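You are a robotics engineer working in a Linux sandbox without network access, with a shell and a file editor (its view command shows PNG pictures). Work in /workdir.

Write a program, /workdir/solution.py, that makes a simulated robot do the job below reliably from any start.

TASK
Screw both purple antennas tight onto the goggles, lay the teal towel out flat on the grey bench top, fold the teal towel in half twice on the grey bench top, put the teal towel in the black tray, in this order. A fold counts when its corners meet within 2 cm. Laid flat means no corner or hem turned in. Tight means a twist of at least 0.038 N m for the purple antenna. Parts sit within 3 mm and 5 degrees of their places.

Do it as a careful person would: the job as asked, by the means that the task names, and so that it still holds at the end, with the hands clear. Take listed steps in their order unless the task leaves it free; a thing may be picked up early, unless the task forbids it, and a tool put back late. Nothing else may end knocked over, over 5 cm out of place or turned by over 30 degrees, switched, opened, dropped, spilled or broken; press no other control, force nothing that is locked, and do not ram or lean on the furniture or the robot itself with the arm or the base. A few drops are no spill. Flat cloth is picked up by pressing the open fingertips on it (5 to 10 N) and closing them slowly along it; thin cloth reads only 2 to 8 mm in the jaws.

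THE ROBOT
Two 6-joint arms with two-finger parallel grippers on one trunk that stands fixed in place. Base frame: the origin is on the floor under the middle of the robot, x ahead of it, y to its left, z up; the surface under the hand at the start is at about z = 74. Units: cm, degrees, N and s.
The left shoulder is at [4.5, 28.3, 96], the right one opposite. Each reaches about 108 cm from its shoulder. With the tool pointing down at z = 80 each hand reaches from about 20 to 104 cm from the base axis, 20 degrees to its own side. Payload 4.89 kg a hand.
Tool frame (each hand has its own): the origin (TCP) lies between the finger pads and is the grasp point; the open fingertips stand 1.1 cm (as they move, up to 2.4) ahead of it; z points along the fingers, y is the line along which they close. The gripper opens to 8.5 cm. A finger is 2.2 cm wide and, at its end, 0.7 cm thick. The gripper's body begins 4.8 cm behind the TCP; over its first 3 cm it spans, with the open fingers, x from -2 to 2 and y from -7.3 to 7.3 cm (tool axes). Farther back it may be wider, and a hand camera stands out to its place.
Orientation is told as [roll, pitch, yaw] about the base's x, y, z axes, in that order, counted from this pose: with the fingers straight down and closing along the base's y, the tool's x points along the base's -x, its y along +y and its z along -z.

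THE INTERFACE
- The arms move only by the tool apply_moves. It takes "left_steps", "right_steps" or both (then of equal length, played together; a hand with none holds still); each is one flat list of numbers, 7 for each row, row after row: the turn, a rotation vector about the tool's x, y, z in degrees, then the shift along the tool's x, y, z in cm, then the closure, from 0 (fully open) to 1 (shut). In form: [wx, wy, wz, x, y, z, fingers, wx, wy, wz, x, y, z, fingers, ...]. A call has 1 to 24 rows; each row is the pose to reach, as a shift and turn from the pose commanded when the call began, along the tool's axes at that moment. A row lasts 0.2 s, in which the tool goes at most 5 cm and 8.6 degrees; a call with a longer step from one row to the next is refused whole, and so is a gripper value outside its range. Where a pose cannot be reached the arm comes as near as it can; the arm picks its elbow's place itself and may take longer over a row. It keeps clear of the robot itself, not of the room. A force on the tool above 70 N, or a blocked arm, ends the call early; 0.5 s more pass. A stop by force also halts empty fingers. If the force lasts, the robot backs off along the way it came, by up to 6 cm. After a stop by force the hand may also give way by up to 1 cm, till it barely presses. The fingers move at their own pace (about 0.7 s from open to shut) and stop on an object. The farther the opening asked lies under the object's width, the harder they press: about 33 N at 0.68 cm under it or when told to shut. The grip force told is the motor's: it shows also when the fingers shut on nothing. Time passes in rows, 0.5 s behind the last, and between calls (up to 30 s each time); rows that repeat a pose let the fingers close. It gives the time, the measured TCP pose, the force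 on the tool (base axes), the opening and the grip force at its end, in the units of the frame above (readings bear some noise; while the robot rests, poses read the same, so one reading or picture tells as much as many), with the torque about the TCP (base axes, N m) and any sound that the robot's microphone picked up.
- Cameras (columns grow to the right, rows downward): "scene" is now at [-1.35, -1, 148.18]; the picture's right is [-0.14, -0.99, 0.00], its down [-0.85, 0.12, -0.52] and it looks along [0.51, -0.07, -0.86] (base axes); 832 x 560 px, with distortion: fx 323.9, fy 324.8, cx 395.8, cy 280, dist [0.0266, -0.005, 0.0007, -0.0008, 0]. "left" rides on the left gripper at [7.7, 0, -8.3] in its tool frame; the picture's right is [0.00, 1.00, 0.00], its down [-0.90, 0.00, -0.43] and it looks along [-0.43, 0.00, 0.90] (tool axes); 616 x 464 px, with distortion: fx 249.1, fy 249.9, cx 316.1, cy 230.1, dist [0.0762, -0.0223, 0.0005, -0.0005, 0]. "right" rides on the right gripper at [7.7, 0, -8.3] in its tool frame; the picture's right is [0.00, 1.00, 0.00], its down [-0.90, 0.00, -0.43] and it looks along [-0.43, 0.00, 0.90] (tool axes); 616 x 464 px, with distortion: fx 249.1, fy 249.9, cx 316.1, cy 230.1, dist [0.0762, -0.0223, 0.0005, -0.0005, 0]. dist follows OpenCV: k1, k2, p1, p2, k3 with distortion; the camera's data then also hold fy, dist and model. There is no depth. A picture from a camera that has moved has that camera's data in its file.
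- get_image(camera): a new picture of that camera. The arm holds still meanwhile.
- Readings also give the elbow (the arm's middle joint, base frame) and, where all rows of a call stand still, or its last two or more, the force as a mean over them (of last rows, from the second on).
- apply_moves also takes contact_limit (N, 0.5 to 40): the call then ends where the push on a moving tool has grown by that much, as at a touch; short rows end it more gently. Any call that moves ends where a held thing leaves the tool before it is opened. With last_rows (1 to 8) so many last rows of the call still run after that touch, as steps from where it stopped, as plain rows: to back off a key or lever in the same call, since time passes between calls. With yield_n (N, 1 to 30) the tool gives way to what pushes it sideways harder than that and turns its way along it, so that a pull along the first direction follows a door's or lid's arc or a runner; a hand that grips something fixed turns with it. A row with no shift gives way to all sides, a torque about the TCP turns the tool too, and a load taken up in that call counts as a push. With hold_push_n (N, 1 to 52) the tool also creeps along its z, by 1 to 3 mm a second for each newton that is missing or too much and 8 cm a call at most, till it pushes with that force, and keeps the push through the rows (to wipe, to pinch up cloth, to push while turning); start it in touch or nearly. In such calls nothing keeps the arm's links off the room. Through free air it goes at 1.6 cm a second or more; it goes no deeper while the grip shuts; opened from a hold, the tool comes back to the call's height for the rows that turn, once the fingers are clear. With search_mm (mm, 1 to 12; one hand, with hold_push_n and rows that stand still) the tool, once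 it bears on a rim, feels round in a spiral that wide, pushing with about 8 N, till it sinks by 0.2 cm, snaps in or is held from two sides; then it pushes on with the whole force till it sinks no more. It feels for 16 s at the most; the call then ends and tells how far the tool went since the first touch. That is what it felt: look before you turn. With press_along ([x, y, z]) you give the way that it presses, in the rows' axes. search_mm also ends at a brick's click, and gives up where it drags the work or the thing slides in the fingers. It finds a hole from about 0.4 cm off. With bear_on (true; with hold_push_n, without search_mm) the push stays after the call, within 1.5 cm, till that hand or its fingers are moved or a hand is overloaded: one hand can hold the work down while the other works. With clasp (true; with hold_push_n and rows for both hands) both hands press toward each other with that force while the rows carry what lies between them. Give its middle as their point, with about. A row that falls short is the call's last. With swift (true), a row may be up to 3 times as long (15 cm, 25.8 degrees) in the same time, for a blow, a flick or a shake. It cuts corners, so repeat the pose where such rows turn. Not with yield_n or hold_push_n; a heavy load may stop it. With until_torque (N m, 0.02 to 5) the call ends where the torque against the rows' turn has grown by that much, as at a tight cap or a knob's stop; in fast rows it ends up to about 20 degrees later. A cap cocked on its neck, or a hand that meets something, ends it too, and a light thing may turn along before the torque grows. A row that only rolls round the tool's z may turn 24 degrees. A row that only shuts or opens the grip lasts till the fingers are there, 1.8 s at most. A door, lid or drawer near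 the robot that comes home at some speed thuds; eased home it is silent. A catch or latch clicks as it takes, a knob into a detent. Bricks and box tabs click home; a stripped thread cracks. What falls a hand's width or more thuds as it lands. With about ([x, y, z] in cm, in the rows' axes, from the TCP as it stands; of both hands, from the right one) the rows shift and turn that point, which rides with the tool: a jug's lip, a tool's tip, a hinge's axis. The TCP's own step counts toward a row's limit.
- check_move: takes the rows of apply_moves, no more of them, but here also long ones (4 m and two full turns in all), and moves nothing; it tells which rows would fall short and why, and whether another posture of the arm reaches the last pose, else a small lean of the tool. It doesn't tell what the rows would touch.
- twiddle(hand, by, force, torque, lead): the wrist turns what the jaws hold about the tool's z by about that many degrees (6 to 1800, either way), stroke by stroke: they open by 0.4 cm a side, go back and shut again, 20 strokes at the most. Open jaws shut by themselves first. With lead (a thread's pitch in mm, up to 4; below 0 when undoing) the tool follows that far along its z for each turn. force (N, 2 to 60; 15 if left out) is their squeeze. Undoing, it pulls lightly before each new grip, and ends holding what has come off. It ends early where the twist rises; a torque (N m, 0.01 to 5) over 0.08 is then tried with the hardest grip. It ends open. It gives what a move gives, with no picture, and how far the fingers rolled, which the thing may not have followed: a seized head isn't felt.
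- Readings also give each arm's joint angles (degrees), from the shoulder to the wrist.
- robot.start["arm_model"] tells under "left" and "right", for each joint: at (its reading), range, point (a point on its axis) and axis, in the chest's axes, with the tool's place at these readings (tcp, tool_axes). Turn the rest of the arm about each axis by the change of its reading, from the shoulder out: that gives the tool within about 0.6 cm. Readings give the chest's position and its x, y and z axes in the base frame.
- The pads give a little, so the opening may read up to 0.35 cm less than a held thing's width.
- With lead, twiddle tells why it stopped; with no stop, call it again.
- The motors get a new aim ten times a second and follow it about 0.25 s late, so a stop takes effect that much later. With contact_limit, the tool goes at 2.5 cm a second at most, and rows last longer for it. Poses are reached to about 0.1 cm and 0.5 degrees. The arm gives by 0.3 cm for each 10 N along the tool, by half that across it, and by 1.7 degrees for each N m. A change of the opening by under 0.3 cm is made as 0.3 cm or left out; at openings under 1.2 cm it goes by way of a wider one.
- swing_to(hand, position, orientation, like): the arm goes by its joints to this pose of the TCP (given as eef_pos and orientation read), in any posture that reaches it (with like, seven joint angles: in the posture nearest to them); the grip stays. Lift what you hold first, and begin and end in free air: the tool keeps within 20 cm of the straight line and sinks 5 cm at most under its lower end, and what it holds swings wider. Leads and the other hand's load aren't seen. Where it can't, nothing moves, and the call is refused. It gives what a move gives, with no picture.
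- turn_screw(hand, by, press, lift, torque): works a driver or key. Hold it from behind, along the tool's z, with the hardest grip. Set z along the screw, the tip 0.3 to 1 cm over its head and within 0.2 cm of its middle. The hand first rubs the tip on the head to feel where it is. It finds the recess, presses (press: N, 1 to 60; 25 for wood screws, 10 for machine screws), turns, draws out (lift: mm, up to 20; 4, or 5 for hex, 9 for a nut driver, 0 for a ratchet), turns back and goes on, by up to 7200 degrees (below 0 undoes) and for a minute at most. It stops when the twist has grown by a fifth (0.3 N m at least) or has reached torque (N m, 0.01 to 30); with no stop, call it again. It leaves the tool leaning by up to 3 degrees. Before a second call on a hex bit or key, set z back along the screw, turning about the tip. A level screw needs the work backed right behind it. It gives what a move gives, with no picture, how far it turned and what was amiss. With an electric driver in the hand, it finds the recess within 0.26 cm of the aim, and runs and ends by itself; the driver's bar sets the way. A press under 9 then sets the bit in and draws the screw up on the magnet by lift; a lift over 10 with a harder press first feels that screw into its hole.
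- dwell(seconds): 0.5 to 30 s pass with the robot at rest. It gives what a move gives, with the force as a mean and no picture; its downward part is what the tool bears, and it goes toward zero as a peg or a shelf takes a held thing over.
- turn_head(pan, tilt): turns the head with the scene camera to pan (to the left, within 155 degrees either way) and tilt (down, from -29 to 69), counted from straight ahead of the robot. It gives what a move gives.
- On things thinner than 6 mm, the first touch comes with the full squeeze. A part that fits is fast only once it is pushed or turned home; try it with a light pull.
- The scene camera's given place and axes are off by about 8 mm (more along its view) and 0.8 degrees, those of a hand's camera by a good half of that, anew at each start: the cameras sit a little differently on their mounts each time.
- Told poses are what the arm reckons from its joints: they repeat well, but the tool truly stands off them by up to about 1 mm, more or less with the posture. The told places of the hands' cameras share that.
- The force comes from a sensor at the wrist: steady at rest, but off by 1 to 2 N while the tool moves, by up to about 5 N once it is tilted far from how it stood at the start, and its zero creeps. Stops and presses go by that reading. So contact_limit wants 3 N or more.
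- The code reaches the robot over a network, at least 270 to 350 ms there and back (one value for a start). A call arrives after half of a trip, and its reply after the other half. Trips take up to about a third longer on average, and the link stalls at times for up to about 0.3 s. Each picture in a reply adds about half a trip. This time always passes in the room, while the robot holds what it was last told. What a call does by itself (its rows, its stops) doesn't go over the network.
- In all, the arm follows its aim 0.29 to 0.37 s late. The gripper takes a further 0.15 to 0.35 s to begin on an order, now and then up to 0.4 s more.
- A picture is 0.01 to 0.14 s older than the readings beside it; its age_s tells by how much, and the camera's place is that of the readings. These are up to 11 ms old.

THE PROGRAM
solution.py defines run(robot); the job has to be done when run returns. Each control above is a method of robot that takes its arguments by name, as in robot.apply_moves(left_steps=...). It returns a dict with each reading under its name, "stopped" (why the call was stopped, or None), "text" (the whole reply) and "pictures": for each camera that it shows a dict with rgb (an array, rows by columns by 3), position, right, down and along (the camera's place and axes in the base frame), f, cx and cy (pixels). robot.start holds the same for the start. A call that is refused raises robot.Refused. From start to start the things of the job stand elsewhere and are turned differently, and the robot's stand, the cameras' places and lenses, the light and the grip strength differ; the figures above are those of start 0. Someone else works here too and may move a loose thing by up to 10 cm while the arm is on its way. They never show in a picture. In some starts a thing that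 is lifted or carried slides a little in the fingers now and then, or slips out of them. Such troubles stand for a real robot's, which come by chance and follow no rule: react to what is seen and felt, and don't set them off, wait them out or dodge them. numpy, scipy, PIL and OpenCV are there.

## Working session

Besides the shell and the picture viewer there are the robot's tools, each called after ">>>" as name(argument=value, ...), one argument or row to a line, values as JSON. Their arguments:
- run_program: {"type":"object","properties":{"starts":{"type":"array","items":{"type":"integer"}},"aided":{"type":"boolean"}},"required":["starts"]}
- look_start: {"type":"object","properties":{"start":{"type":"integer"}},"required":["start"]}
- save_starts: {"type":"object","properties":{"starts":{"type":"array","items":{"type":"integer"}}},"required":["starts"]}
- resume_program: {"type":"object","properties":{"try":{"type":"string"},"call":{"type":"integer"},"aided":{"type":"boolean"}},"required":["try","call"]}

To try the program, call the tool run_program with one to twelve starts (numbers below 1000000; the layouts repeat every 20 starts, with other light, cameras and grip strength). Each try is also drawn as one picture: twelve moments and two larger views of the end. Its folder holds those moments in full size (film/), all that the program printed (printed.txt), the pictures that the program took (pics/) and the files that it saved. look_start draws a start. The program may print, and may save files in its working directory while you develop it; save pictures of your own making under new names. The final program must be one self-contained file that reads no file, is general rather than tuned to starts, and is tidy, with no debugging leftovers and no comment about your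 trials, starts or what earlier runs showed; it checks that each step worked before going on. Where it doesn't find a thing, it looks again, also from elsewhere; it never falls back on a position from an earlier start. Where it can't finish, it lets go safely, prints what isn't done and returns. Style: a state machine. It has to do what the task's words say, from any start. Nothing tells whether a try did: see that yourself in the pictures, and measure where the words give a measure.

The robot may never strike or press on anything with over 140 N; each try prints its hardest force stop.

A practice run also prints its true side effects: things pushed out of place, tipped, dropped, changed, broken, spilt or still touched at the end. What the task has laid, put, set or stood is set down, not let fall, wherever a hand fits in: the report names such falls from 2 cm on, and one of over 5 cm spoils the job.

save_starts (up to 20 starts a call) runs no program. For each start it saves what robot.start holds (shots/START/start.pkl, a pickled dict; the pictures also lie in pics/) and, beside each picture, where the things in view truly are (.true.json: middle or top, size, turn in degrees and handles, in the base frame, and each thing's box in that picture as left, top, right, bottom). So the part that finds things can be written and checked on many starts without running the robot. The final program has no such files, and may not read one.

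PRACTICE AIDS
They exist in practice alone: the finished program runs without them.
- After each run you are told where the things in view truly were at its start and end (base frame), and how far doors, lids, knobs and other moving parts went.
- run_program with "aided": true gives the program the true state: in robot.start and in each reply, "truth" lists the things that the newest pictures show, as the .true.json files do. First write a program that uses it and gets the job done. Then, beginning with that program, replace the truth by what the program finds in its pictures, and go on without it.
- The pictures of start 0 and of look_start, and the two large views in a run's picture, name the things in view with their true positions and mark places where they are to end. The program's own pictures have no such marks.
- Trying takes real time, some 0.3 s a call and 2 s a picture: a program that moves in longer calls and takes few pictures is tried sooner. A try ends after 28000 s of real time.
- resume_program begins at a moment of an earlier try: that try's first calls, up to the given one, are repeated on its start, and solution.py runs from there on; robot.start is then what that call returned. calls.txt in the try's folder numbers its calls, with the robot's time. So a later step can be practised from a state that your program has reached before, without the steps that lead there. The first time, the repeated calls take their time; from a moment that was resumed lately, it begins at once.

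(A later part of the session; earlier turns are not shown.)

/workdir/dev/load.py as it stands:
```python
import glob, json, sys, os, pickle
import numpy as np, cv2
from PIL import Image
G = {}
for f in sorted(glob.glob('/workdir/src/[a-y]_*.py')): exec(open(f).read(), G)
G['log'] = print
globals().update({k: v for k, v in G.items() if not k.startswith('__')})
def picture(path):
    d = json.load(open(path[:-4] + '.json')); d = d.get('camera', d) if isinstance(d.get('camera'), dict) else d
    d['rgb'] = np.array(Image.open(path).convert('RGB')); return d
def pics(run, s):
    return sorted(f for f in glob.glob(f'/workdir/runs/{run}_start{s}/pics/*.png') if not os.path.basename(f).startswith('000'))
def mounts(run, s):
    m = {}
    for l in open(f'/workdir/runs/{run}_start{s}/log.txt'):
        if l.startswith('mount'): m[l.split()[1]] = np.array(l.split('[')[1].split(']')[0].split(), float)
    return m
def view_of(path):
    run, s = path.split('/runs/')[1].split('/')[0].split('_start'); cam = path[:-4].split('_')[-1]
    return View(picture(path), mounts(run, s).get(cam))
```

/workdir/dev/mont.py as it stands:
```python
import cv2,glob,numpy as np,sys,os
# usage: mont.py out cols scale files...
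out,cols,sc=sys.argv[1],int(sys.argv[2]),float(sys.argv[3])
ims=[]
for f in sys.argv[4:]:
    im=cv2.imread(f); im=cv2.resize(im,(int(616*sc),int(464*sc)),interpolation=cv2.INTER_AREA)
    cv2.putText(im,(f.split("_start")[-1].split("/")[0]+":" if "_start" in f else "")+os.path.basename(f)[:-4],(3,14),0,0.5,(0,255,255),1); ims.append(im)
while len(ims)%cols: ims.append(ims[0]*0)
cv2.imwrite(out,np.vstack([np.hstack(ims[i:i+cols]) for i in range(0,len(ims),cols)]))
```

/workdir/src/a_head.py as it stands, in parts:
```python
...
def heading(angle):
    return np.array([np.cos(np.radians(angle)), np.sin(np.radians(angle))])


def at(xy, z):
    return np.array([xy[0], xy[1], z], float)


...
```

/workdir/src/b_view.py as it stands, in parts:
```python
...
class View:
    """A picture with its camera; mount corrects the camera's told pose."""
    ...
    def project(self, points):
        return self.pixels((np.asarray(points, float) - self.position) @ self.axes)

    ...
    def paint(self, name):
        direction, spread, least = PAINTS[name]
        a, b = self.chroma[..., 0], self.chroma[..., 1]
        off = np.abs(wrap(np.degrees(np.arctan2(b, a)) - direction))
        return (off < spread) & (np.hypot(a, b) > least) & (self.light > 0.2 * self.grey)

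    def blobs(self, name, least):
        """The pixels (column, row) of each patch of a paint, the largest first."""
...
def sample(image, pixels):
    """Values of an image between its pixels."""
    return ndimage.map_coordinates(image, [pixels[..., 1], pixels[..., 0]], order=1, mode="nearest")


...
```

View /workdir/v/a.png

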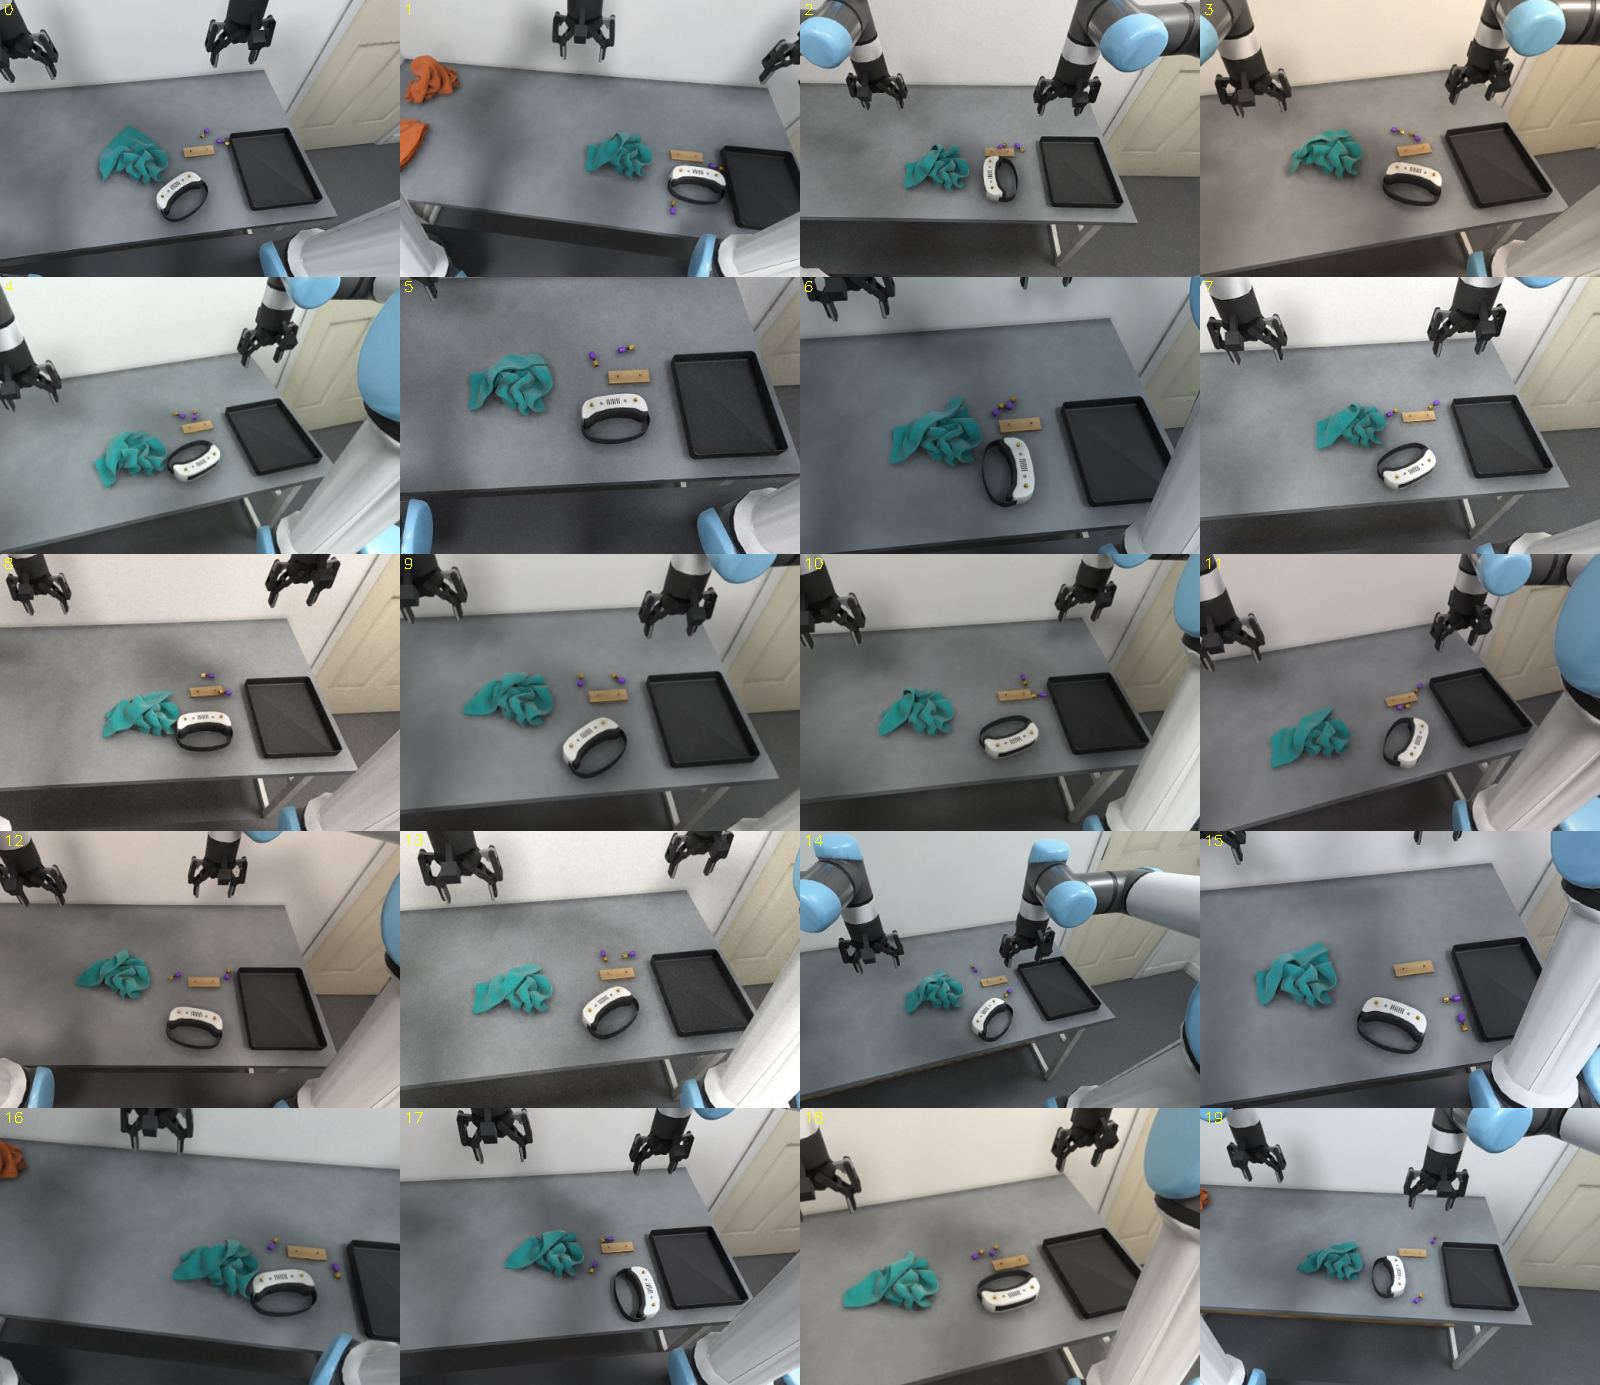

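```bash
cd /workdir && grep -l twiddle dev/e*.py; for f in $(grep -l twiddle dev/e*.py | tail -2); do echo "## $f"; cat $f; done; ls runs | head -20; sed -n 1,60p runs/008_start0/log.txt | cut -c1-200
```

```text
dev/e3.py
## dev/e3.py
def run(robot):
    g = Rig(robot); H = "right"
    st = np.array([31.37, -3.91])
    def show(tag, r):
        print(tag, brief(r, H)[:150], extra(r), [(o["centre"], o["yaw"], o["tilt"]) for o in things(r, "purple antenna")[:1] + things(r, "video goggles")])
    r = g.move(H, [st[0], st[1], 87], rot(0, 0, 0), g=1.0); show("above", r)
    r = g.move(H, [st[0], st[1], 85.3], rot(0, 0, 0)); show("near", r); g.image(H)
    r = g.move(H, [st[0], st[1], 82.5], step=0.2, contact_limit=3); show("touch", r); g.image(H)
    r = g.play({H: [(g.cmd[H][0], g.cmd[H][1], 1.0)] * 5}, hold_push_n=5); show("push", r); g.image(H)
    for k in range(4):
        r = g.last = robot.twiddle(hand=H, by=360, force=15, torque=0.06, lead=0.7); show("tw", r); g.image(H)
002_start0
003_start0
004_start0
005_start0
006_start0
006_start1
006_start2
006_start3
007_start0
007_start1
007_start2
007_start3
007_start4
007_start5
007_start6
007_start7
008_start0
008_start1
008_start10
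008_start11
mount left [-0.14  0.11  0.94  0.02  0.06  0.15] 0.5833333333333334
mount right [-0.05 -0.38 -0.66  0.07 -0.06 -0.36] 0.55
BA t 10.1 [43.46, -13.83, 95.0] [0.0, 0.0, 0.0] F [0.0, 0.4, 0.0] w 8.52 gf 0.1 
BA t 15.2 [41.45, -18.82, 88.04] [-0.2, 0.0, -90.0] F [0.2, 0.3, 0.8] w 8.52 gf 0.0 
BA t 18.8 [33.41, -18.86, 90.04] [24.9, -0.1, -90.0] F [-0.3, -0.2, -0.8] w 8.52 gf 0.0 
BA t 24.1 [43.41, -13.78, 88.02] [25.1, -0.1, 0.1] F [-0.4, -0.4, 0.4] w 8.52 gf 0.0 
BA t 29.5 [41.45, -8.81, 90.02] [-0.1, 0.1, 90.0] F [0.0, 0.0, -0.2] w 8.52 gf 0.0 
BA t 32.7 [38.49, -8.75, 97.07] [-0.2, 20.0, 89.9] F [-0.4, 0.0, -1.1] w 8.52 gf 0.2 
  pressed t 42.8 [62.64, 5.2, 76.58] [0.0, 0.2, 4.1] F [-1.7, 0.5, 7.6] w 3.55 gf 0.4 
  closed t 46.3 [62.68, 5.23, 76.71] [0.1, -0.3, 4.1] F [-1.7, 1.0, 8.7] w 0.40 gf 32.9 
t 56.7 [42.98, 68.01, 78.69] [0.0, 0.0, 4.2] F [-0.1, -1.0, -0.2] w 0.36 gf 32.9  ([[44.1, 19.5, 74.3], [44.7, 35.4, 74.3], [45.3, 68.2, 77.0], [39.6, 50.2, 74.3]], 0.39, 77.6)
seen [44.21 19.66] [44.1 19.5 74.3] angle 87 inward 107
  pressed t 69.8 [43.92, 20.65, 76.55] [0.3, 0.0, 16.6] F [-1.4, -0.8, 6.5] w 4.08 gf 1.2 
  closed t 72.9 [43.96, 20.67, 76.73] [0.2, 0.0, 16.4] F [0.9, 0.6, 6.7] w 0.00 gf 26.9 
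TRIAL 4 (1.0, 0, 4, 90) z0 74.3 ang 87 w 0.00 -> 0.00 gf 26 in hand [ 0.7 -3.2  6.6] dt 10.9 stopped in row 3 (left hand): the held thing left the tool; the commanded pose is now the measured one
after [44.2, 19.1, 74.3]
seen [44.25 19.2 ] [44.2 19.1 74.3] angle 96 inward 103
  pressed t 89.2 [43.92, 20.68, 76.0] [0.4, -0.3, 103.1] F [-1.0, 0.3, 7.2] w 6.08 gf 2.6 
  closed t 94.5 [43.86, 20.65, 76.59] [0.0, -0.1, 103.3] F [-2.5, 0.4, 10.4] w 0.43 gf 33.3 
TRIAL 7 (1.5, 0, 6, 0) z0 74.3 ang 96 w 0.43 -> 0.43 gf 33 in hand [ 1.6 -0.1  0.4] dt 13.7 None
after [44.5, 18.5, 76.0]
seen [45.06 18.99] [44.5 18.5 76. ] angle 67 inward 114
  pressed t 112.0 [43.85, 21.73, 76.6] [0.0, 0.2, 114.3] F [-1.5, 0.8, 7.0] w 3.52 gf 0.5 
  closed t 116.2 [43.89, 21.72, 76.71] [0.0, -0.1, 114.3] F [-0.6, 0.4, 7.0] w 0.53 gf 32.9 
TRIAL 2 (3.0, 0, 3.5, 0) z0 76.0 ang 67 w 0.53 -> 0.48 gf 33 in hand [3.5 0.3 1.7] dt 12.7 None
after [44.1, 17.7, 75.1]
seen [44.3  17.98] [44.1 17.7 75.1] angle 75 inward 99
  pressed t 133.6 [43.93, 19.94, 76.13] [0.5, 0.0, 9.7] F [-1.8, 0.3, 7.5] w 6.08 gf 2.2 
  closed t 138.4 [43.94, 19.99, 76.69] [-0.2, 0.1, 9.5] F [1.1, 0.2, 5.2] w 0.36 gf 32.7 
TRIAL 5 (2.0, 0, 6, 90) z0 75.1 ang 75 w 0.36 -> 0.36 gf 33 in hand [ 0.2 -0.1  1.8] dt 13.4 None
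after [43.8, 15.4, 74.3]
seen [43.89 15.47] [43.8 15.4 74.3] angle 95 inward 99
  pressed t 155.5 [43.82, 15.77, 76.51] [0.1, -0.3, 98.9] F [-0.9, 0.7, 7.3] w 3.55 gf 0.7 
  closed t 159.2 [43.79, 15.72, 76.58] [0.1, -0.3, 99.1] F [-3.6, 1.1, 12.5] w 0.40 gf 32.9 
TRIAL 0 (0.3, 0, 3.5, 0) z0 74.3 ang 95 w 0.40 -> 0.40 gf 33 in hand [ 0.8 -0.   1.4] dt 11.9 None
after [43.8, 14.6, 74.9]
seen [44.02 14.83] [43.8 14.6 74.9] angle 84 inward 102
  pressed t 176.5 [43.16, 18.82, 76.41] [-0.1, 0.3, 101.9] F [-1.0, 0.4, 6.3] w 5.04 gf 1.3 
  closed t 184.2 [43.19, 18.79, 76.72] [-0.3, 0.4, 102.0] F [-1.3, 0.3, 7.9] w 0.68 gf 5.8 
TRIAL 3 (4.0, 0, 5, 0) z0 74.9 ang 84 w 0.68 -> 0.68 gf 5 in hand [4.  0.9 0.3] dt 16.3 None
after [43.5, 14.0, 76.2]
```

```bash
cd /workdir && python3 dev/mont.py v/a.png 3 0.85 runs/008_start0/pics/0{05,10,14,17,22,26,29}_right.png runs/008_start0/pics/003_left.png; ls runs/00[1-7]*/pics | head -80 | tr '\n' ' '
```

```text
runs/002_start0/pics: 000_left.json 000_left.png 000_right.json 000_right.png 000_scene.json 000_scene.png 002_right.json 002_right.png 004_right.json 004_right.png 007_right.json 007_right.png 010_right.json 010_right.png 013_right.json 013_right.png 015_right.json 015_right.png  runs/003_start0/pics: 000_left.json 000_left.png 000_right.json 000_right.png 000_scene.json 000_scene.png 013_right.json 013_right.png 018_right.json 018_right.png 020_right.json 020_right.png 024_right.json 024_right.png 026_scene.json 026_scene.png 030_right.json 030_right.png 033_right.json 033_right.png 037_right.json 037_right.png 042_right.json 042_right.png 045_right.json 045_right.png 047_right.json 047_right.png 051_right.json 051_right.png  runs/004_start0/pics: 055_right.json 055_right.png 057_right.json 057_right.png 060_right.json 060_right.png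 063_right.json 063_right.png 066_right.json 066_right.png 069_right.json 069_right.png 072_right.json 072_right.png  runs/005_start0/pics: 087_scene.json 087_scene.png 088_right.json 088_right.png  runs/006_start0/pics: 000_left.json 000_left.png 000_right.json 000_right.png 000_scene.json 
```

View /workdir/v/a.png

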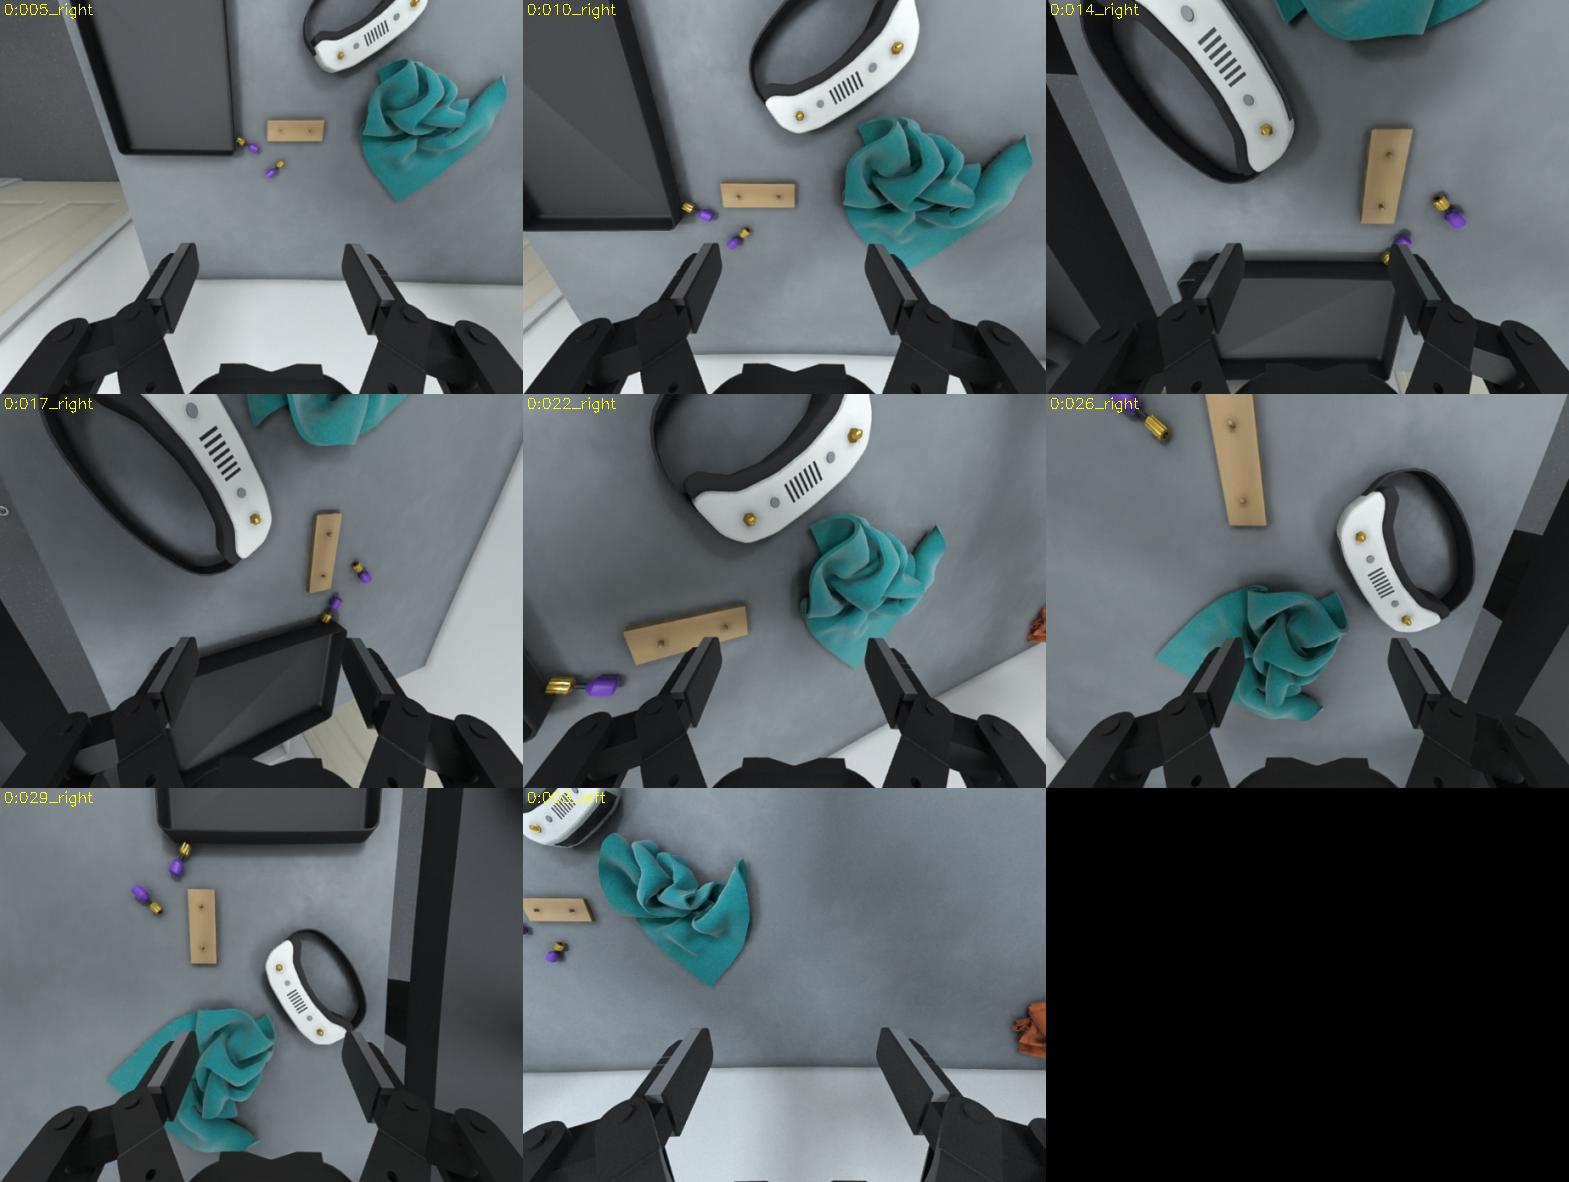

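```bash
cd /workdir && cat dev/e2.py; python3 dev/mont.py v/a.png 4 0.65 runs/003_start0/pics/0{13,18,20,24,30,33,37,42,45,47,51}_right.png runs/004_start0/pics/0{55,57,60,63,72}_right.png; cat runs/004_start0/printed.txt | cut -c1-420 | head -30
```

```text
def run(robot):
    g = Rig(robot); H = "right"
    s = robot.start
    ant = things(s, "purple antenna")[0]; gog = things(s, "video goggles")[0]
    for c in (0.2, 0.4, 0.6, 0.7, 0.8, 0.9, 1.0, 0.6):
        r = g.move(H, g=c); print(c, brief(r, H))
    az = np.radians(ant["yaw"] - 90); a = np.array([np.cos(az), np.sin(az), 0])
    cap = np.array(ant["centre"]) + 1.3 * a
    th = np.radians(45)
    z = -a * np.sin(th) + np.array([0, 0, -np.cos(th)])
    x = -a * np.cos(th) + np.array([0, 0, np.sin(th)])
    R = np.column_stack([x, np.cross(z, x), z])
    low = np.array([-1.1, 0, 2.4])
    p = np.array([cap[0], cap[1], 74.15]) - R @ low
    g.move(H, p + [0, 0, 15], R)
    g.move(H, p + [0, 0, 2], R); g.image(H)
    r = g.move(H, p + [0, 0, -0.8], R, step=0.3, contact_limit=3); print("touch", p, brief(r, H), extra(r))
    r = g.move(H, g.pose(H)[0] + [0, 0, 0.25], R); print(brief(r, H))
    r = g.move(H, g=1.0); print(brief(r, H)); g.image(H)
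    pg = g.pose(H)[0]
    r = g.move(H, pg + [0, 0, 10]); print(brief(r, H), things(r, "purple antenna")); g.image(H)
    a3 = a * np.cos(np.radians(3)) + np.array([0, 0, np.sin(np.radians(3))])
    at = R.T @ a3
    capt = R.T @ (np.array([cap[0], cap[1], 74.8]) - pg)
    turn = Rot.align_vectors([[0, 0, 1]], [a3])[0].as_matrix()
    R2 = turn @ R
    spot = np.array([68.0, -18, 74 + 3.6])
    p2 = spot - R2 @ capt
    r = g.move(H, p2 + [0, 0, 10], R2); print(brief(r, H), things(r, "purple antenna"))
    r = g.move(H, p2 + [0, 0, 1.2], R2); print(brief(r, H)); g.image(H); g.image("scene")
    r = g.move(H, p2 + [0, 0, -0.8], R2, step=0.2, contact_limit=3); print("touch", p2, brief(r, H), extra(r), things(r, "purple antenna"))
    r = g.play({H: [(g.cmd[H][0], g.cmd[H][1], c) for c in (0.8, 0.76, 0.72, 0.66, 0.6, 0.5)]}); print(brief(r, H)); g.image(H)
    r = g.move(H, g.cmd[H][0] + [0, 0, 8]); print(brief(r, H), things(r, "purple antenna"))
    r = g.move(H, spot + [0, 0, 6], rot(0, 0, -90), g=0.0)
    A = locate(g, H, "purple", spot, 77.6)
    r = g.move(H, spot + [0, 0, 6], rot(0, 0, 0)); r = g.move(H, spot + [0, 0, 6], rot(0, 0, 90), turn=20)
    B = locate(g, H, "purple", spot, 77.6)
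    print(A, B, (A + B) / 2, things(r, "purple antenna"))
    c = (A + B) / 2
    g.move(H, [c[0], c[1], 82], rot(0, 0, 0), g=0.6)
    g.move(H, [c[0], c[1], 76.6 + 2.4], step=1.5)
    r = g.play({H: [(g.cmd[H][0], g.cmd[H][1], c) for c in (0.7, 0.75, 0.8, 0.85, 1, 1)]}); print(brief(r, H), things(r, "purple antenna")); g.image(H)
    r = g.move(H, g.cmd[H][0] + [0, 0, 12]); print(brief(r, H), things(r, "purple antenna")); g.image(H)
    yaw = np.radians(gog["yaw"]); u = np.array([np.cos(yaw), np.sin(yaw), 0]); v = np.array([u[1], -u[0], 0])
    st = np.array(gog["centre"]) + 5 * u + 3.5 * v
    r = g.move(H, [st[0], st[1], 88], rot(0, 0, -90))
    A = locate(g, H, "gold", st, 79)
    r = g.move(H, None, rot(0, 0, 0), turn=20); r = g.move(H, None, rot(0, 0, 90), turn=20)
    B = locate(g, H, "gold", st, 79)
    print(st, A, B, (A + B) / 2)
above t 67.5 pos [31.41, -3.87, 86.96] ori [0.2, -0.1, 0.2] F [0.1, 0.3, 0.2] T [-0.01, 0.02, -0.01] w 1.68 gf 32.8 stopped None [] [([31.4, -3.8, 84.3], 44.0, 0), ([31.5, -10.3, 76.6], 123.0, 0)]
near t 68.7 pos [31.39, -3.89, 85.28] ori [0.2, -0.1, 0.3] F [-0.6, 0.4, 0.8] T [-0.05, -0.09, 0.02] w 1.68 gf 33.1 stopped None [] [([31.4, -3.9, 82.6], 44.0, 0), ([31.5, -10.3, 76.6], 123.0, 0)]
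touch t 72.2 pos [31.44, -3.84, 83.6] ori [0.1, -0.1, 0.3] F [0.4, 0.7, 0.5] T [-0.11, 0.0, 0.01] w 1.68 gf 33.2 stopped stopped in row 11 (right hand): the ["stopped in row 11 (right hand): the force on the tool changed by as much as was asked; the commanded pose now lies on the row's line, as far along as the tool got"] [([31.4, -3.8, 81.0], 44.0, 0), ([31.5, -10.3, 76.6], 122.0, 0)]
push t 74.5 pos [31.44, -3.83, 83.6] ori [0.1, -0.1, 0.3] F [-0.4, -0.2, 3.1] T [-0.09, 0.0, 0.0] w 1.68 gf 32.8 stopped None [] [([31.4, -3.8, 80.9], 44.0, 0), ([31.5, -10.3, 76.6], 122.0, 0)]
tw t 103.5 pos [31.4, -3.89, 83.57] ori [0.0, -0.4, -0.5] F [0.2, 0.5, 0.0] T [-0.05, 0.03, -0.01] w 2.52 gf 0.0 stopped None ['fingers rolled: 360.0', 'strokes: 4'] [([31.3, -3.9, 80.9], 44.0, 0), ([31.5, -10.3, 76.6], 123.0, 0)]
tw t 133.2 pos [31.4, -3.91, 83.51] ori [0.1, -0.5, -0.7] F [0.1, 0.2, 0.0] T [-0.02, 0.01, 0.02] w 2.52 gf 0.1 stopped None ['fingers rolled: 360.0', 'strokes: 4'] [([31.3, -3.9, 80.8], 45.0, 0), ([31.4, -10.3, 76.6], 122.0, 0)]
tw t 169.2 pos [31.33, -3.86, 83.44] ori [-0.1, -0.9, -4.5] F [-0.2, 0.1, 0.2] T [0.01, -0.05, 0.0] w 2.52 gf 0.2 stopped the twist at the wrist rose to  ['fingers rolled: 312.0', 'strokes: 5', 'stopped: the twist at the wrist rose to the torque asked for'] [([31.3, -3.9, 80.7], 42.0, 0), ([30.8, -10.3, 76.6], 117.0, 0)]
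tw t 182.3 pos [31.32, -3.87, 83.45] ori [-0.1, -0.8, -8.8] F [0.4, -0.1, 0.2] T [0.03, 0.06, 0.0] w 2.52 gf 0.1 stopped the twist at the wrist rose to t ['fingers rolled: 1.0', 'strokes: 2', 'stopped: the twist at the wrist rose to the torque asked for'] [([31.3, -3.9, 80.7], 37.0, 0), ([30.1, -10.2, 76.6], 111.0, 0)]
```

View /workdir/v/a.png

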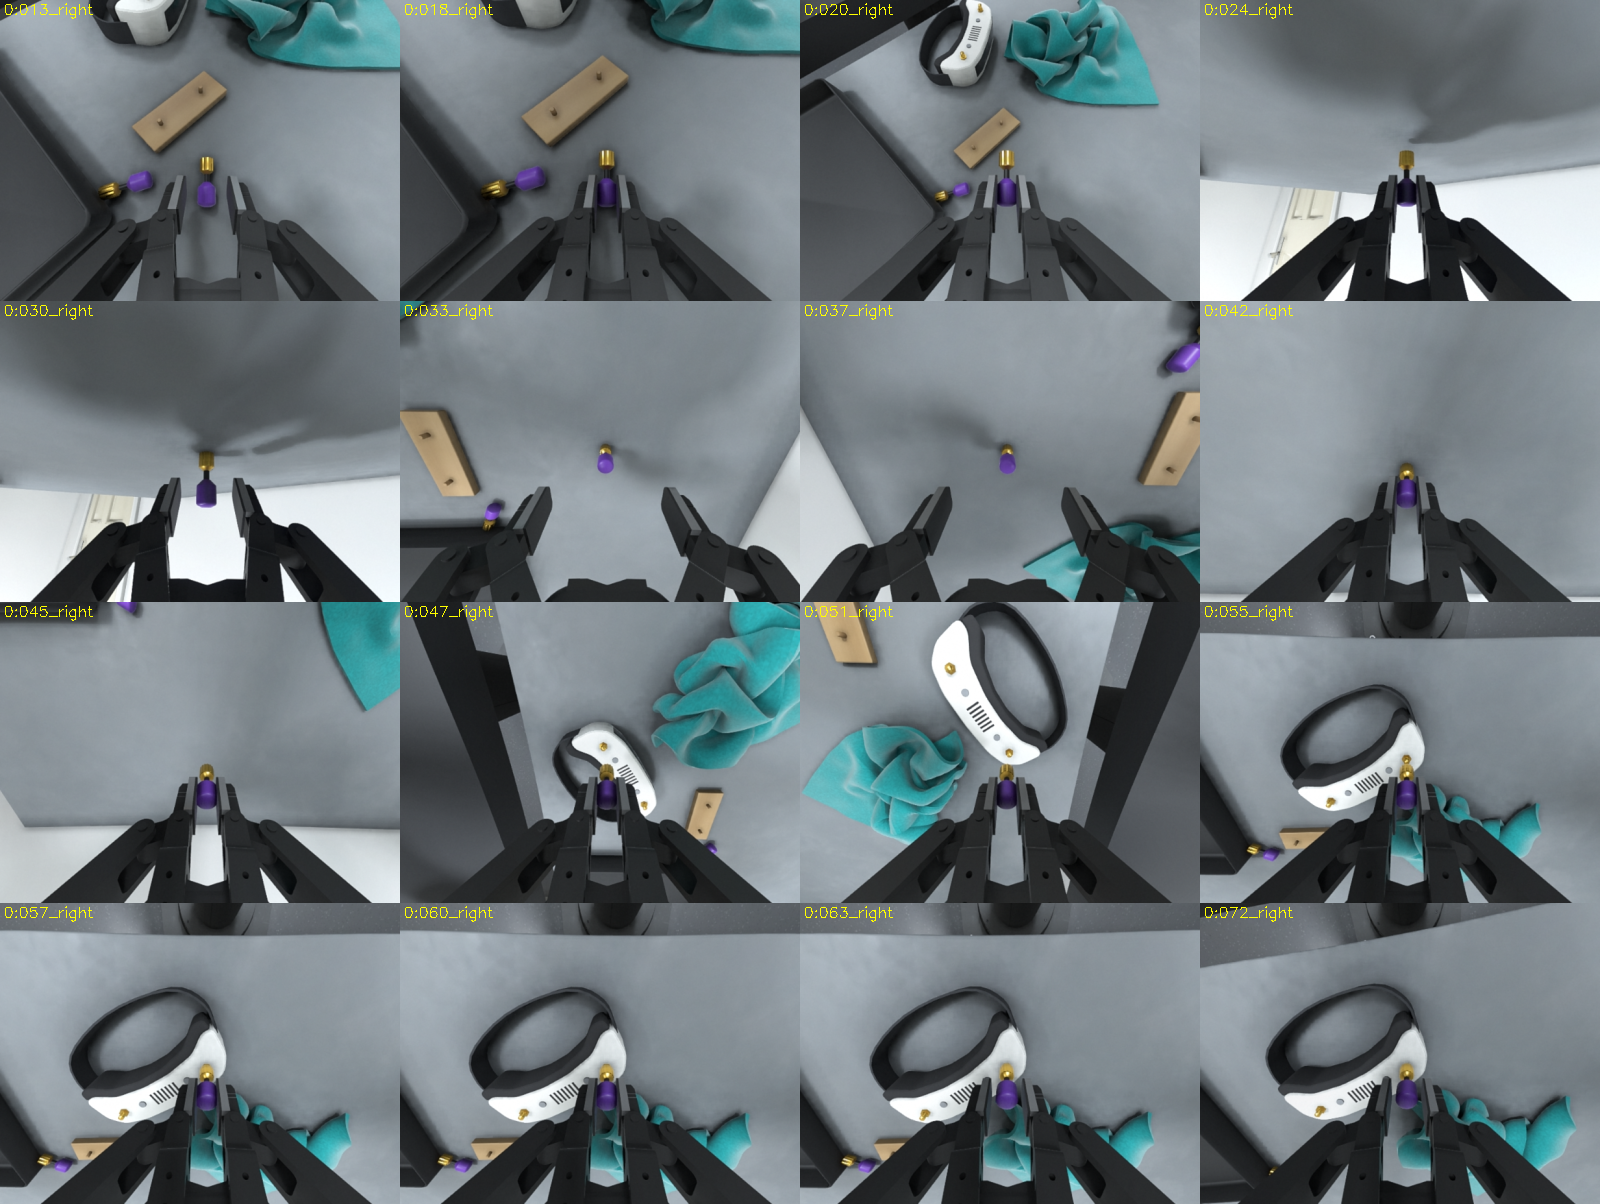

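>>> save_starts(
  starts=[100,101,102,103,104,105,106,107,108,109,110,111,112,113,114,115,116,117,118,119],
)

```text
shots/100: start.pkl, pics/000_scene.true.json, pics/000_right.true.json, pics/000_left.true.json
shots/101: start.pkl, pics/000_scene.true.json, pics/000_right.true.json, pics/000_left.true.json
shots/102: start.pkl, pics/000_scene.true.json, pics/000_right.true.json, pics/000_left.true.json
shots/103: start.pkl, pics/000_scene.true.json, pics/000_right.true.json, pics/000_left.true.json
shots/104: start.pkl, pics/000_scene.true.json, pics/000_right.true.json, pics/000_left.true.json
shots/105: start.pkl, pics/000_scene.true.json, pics/000_right.true.json, pics/000_left.true.json
shots/106: start.pkl, pics/000_scene.true.json, pics/000_right.true.json, pics/000_left.true.json
shots/107: start.pkl, pics/000_scene.true.json, pics/000_right.true.json, pics/000_left.true.json
shots/108: start.pkl, pics/000_scene.true.json, pics/000_right.true.json, pics/000_left.true.json
shots/109: start.pkl, pics/000_scene.true.json, pics/000_right.true.json, pics/000_left.true.json
shots/110: start.pkl, pics/000_scene.true.json, pics/000_right.true.json, pics/000_left.true.json
shots/111: start.pkl, pics/000_scene.true.json, pics/000_right.true.json, pics/000_left.true.json
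shots/112: start.pkl, pics/000_scene.true.json, pics/000_right.true.json, pics/000_left.true.json
shots/113: start.pkl, pics/000_scene.true.json, pics/000_right.true.json, pics/000_left.true.json
shots/114: start.pkl, pics/000_scene.true.json, pics/000_right.true.json, pics/000_left.true.json
shots/115: start.pkl, pics/000_scene.true.json, pics/000_right.true.json, pics/000_left.true.json
shots/116: start.pkl, pics/000_scene.true.json, pics/000_right.true.json, pics/000_left.true.json
shots/117: start.pkl, pics/000_scene.true.json, pics/000_right.true.json, pics/000_left.true.json
shots/118: start.pkl, pics/000_scene.true.json, pics/000_right.true.json, pics/000_left.true.json
shots/119: start.pkl, pics/000_scene.true.json, pics/000_right.true.json, pics/000_left.true.json
```

```bash
cd /workdir && cat > dev/t6.py <<'E'
from load import *
def truth(s):
    T={}
    for f in glob.glob(f'/workdir/shots/{s}/pics/*.true.json'):
        for o in json.load(open(f))['things']:
            k=o['name']+('' if 'centre' in o else ' top'); T.setdefault(k,[])
            if o.get('centre',o.get('top')) not in [p.get('centre',p.get('top')) for p in T[k]]: T[k].append(o)
    return T
def start(s): return pickle.load(open(f'/workdir/shots/{s}/start.pkl','rb'))
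STARTS=list(range(20))+list(range(100,120))
if __name__=='__main__':
  for s in STARTS:
    d=start(s); T=truth(s); v=View(d['pictures']['right'])
    def L(pts):
        px=v.project(np.array(pts,float)); ok=np.all((px>2)&(px<(612,270)),axis=1)
        return sample(v.light,px[ok]) if ok.any() else np.array([np.nan])
    b=T['grey bench top top'][0]['top']; t=T['black tray'][0]['centre']; g=T['video goggles'][0]; u=heading(g['yaw']); w=heading(g['yaw']-90)
    bench=L([(b[0]+x,b[1]+y,74) for x in (-32,6,10,14) for y in range(-55,0,3)])
    tray=L([(t[0]+x,t[1]+y,74.4) for x in range(-10,11,4) for y in range(-7,8,3)])
    white=L([at(np.array(g['centre'][:2])+a*u+c*w,78.3) for a,c in((6.3,2.5),(-6.3,2.5),(4,4.6),(-4,4.6))])
    floor=L([(b[0]-38,b[1]+y,74) for y in range(-70,0,3)])
    print(s,np.round(d['right_eef_pos']),'grey %.0f bench %.0f %.0f %.0f tray %.0f %.0f white %.0f floor %.0f'%(v.grey,*np.percentile(bench,[5,50,95]),*np.percentile(tray,[50,95]),np.median(white),np.median(floor)), [a['centre'] for a in T['purple antenna']][:1])
E
cd dev && python3 t6.py 2>/dev/null
```

```text
0 [ 51. -24. 110.] grey 134 bench 101 127 146 tray 94 98 white 229 floor nan [[56.8, -22.8, 74.8]]
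1 [ 58. -46. 105.] grey 139 bench 141 144 153 tray 69 74 white 215 floor nan [[50.4, -43.4, 74.8]]
2 [ 51. -22. 104.] grey 144 bench 131 152 161 tray 100 107 white 231 floor nan [[64.6, -17.9, 74.8]]
3 [ 52. -38. 101.] grey 133 bench nan nan nan tray 101 108 white 236 floor nan [[64.5, -30.9, 74.8]]
4 [ 58. -42. 104.] grey 122 bench 122 132 141 tray 76 83 white 202 floor nan [[71.1, -24.3, 74.8]]
5 [ 53. -19. 108.] grey 130 bench 121 127 143 tray 87 88 white 213 floor nan [[55.2, -10.1, 74.8]]
6 [ 67. -24. 104.] grey 134 bench 111 127 139 tray 84 85 white nan floor nan [[56.4, -17.9, 74.8]]
7 [ 50. -26. 108.] grey 158 bench 146 180 227 tray 102 111 white 260 floor nan [[61.2, -15.4, 74.8]]
8 [ 60. -34. 108.] grey 142 bench 131 148 173 tray 119 129 white 253 floor nan [[68.0, -19.1, 74.8]]
9 [ 54. -29. 101.] grey 150 bench 191 192 195 tray 116 121 white 259 floor nan [[65.5, -11.7, 74.8]]
10 [ 68. -39. 100.] grey 128 bench 126 131 142 tray 67 74 white nan floor nan [[70.5, -28.8, 74.8]]
11 [ 55. -43. 102.] grey 124 bench 117 128 220 tray 70 75 white 230 floor nan [[67.4, -41.8, 74.8]]
12 [ 60. -14. 102.] grey 121 bench 111 118 135 tray 84 85 white nan floor nan [[51.4, -3.9, 74.8]]
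13 [ 66. -40. 105.] grey 150 bench 145 152 163 tray 87 94 white 244 floor nan [[66.5, -29.8, 74.8]]
14 [ 50. -33. 102.] grey 117 bench 83 110 153 tray 75 82 white 239 floor 76 [[78.3, -28.1, 74.8]]
15 [ 67. -30. 102.] grey 139 bench 117 127 145 tray nan nan white nan floor nan [[37.7, -31.7, 74.8]]
16 [ 47. -48. 101.] grey 118 bench nan nan nan tray 80 91 white 204 floor nan [[56.0, -24.4, 74.8]]
17 [ 59. -30. 101.] grey 125 bench 103 119 151 tray 106 110 white nan floor nan [[46.6, -14.6, 74.8]]
18 [ 64. -48. 105.] grey 133 bench 124 134 154 tray 94 101 white 216 floor nan [[69.8, -25.4, 74.8]]
19 [ 55. -13. 109.] grey 133 bench 130 150 161 tray 82 90 white 237 floor 88 [[47.3, -15.0, 74.8]]
100 [ 69. -29. 103.] grey 137 bench 112 125 140 tray nan nan white nan floor nan [[56.8, -22.8, 74.8]]
101 [ 42. -43. 101.] grey 155 bench 161 168 185 tray 100 108 white 259 floor nan [[50.4, -43.4, 74.8]]
102 [ 55. -13. 102.] grey 139 bench 135 148 157 tray 90 100 white 227 floor nan [[64.6, -17.9, 74.8]]
103 [ 65. -34. 100.] grey 119 bench 92 116 137 tray 89 95 white 207 floor nan [[64.5, -30.9, 74.8]]
104 [ 51. -35. 103.] grey 123 bench 113 128 146 tray 73 79 white 216 floor nan [[71.1, -24.3, 74.8]]
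105 [ 68. -18.  99.] grey 145 bench 124 139 152 tray nan nan white nan floor nan [[55.2, -10.1, 74.8]]
106 [ 60. -28. 102.] grey 148 bench 135 148 165 tray 101 104 white nan floor nan [[56.4, -17.9, 74.8]]
107 [ 66. -44. 108.] grey 140 bench 135 146 156 tray 84 94 white nan floor nan [[61.2, -15.4, 74.8]]
108 [ 59. -24. 108.] grey 142 bench 127 151 169 tray 96 99 white 249 floor nan [[68.0, -19.1, 74.8]]
109 [ 70. -31. 101.] grey 133 bench 119 128 142 tray 95 99 white nan floor nan [[65.5, -11.7, 74.8]]
110 [ 67. -32. 103.] grey 119 bench 115 120 129 tray 70 73 white nan floor nan [[70.6, -28.7, 74.8]]
111 [ 47. -37. 103.] grey 127 bench 109 122 182 tray 81 87 white 245 floor 72 [[67.4, -41.7, 74.8]]
```

```bash
cd /workdir && cat > dev/t7.py <<'E'
from load import *
out=[]
fs=[f'/workdir/runs/003_start0/pics/0{k}_right.png' for k in (13,33,47,51)]+[f'/workdir/runs/008_start{s}/pics/014_right.png' for s in range(12) if os.path.exists(f'/workdir/runs/008_start{s}/pics/014_right.png')]
for f in fs:
    v=View(picture(f)); m=v.paint('gold'); p=v.paint('purple')
    for b in v.blobs('gold',10)[:3]:
        c=b.mean(axis=0).round().astype(int); 
        if min(c)<20 or c[0]>595: continue
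        sl=np.s_[c[1]-20:c[1]+20,c[0]-20:c[0]+20]; im=v.rgb[sl][:,:,::-1].copy(); mk=im.copy(); mk[m[sl]]=(0,0,255); mk[p[sl]]=(0,255,0)
        out.append(cv2.resize(np.hstack([im,mk]),None,fx=3,fy=3,interpolation=cv2.INTER_NEAREST))
while len(out)%6: out.append(out[0]*0)
cv2.imwrite('/workdir/v/a.png',np.vstack([np.hstack(out[i:i+6]) for i in range(0,len(out),6)]))
E
cd dev && python3 t7.py; python3 t6.py 2>&1 | tail -4
```

```text
  File "/workdir/dev/t6.py", line 17, in <module>
    b=T['grey bench top top'][0]['top']; t=T['black tray'][0]['centre']; g=T['video goggles'][0]; u=heading(g['yaw']); w=heading(g['yaw']-90)
                                           ~^^^^^^^^^^^^^^
KeyError: 'black tray'
```

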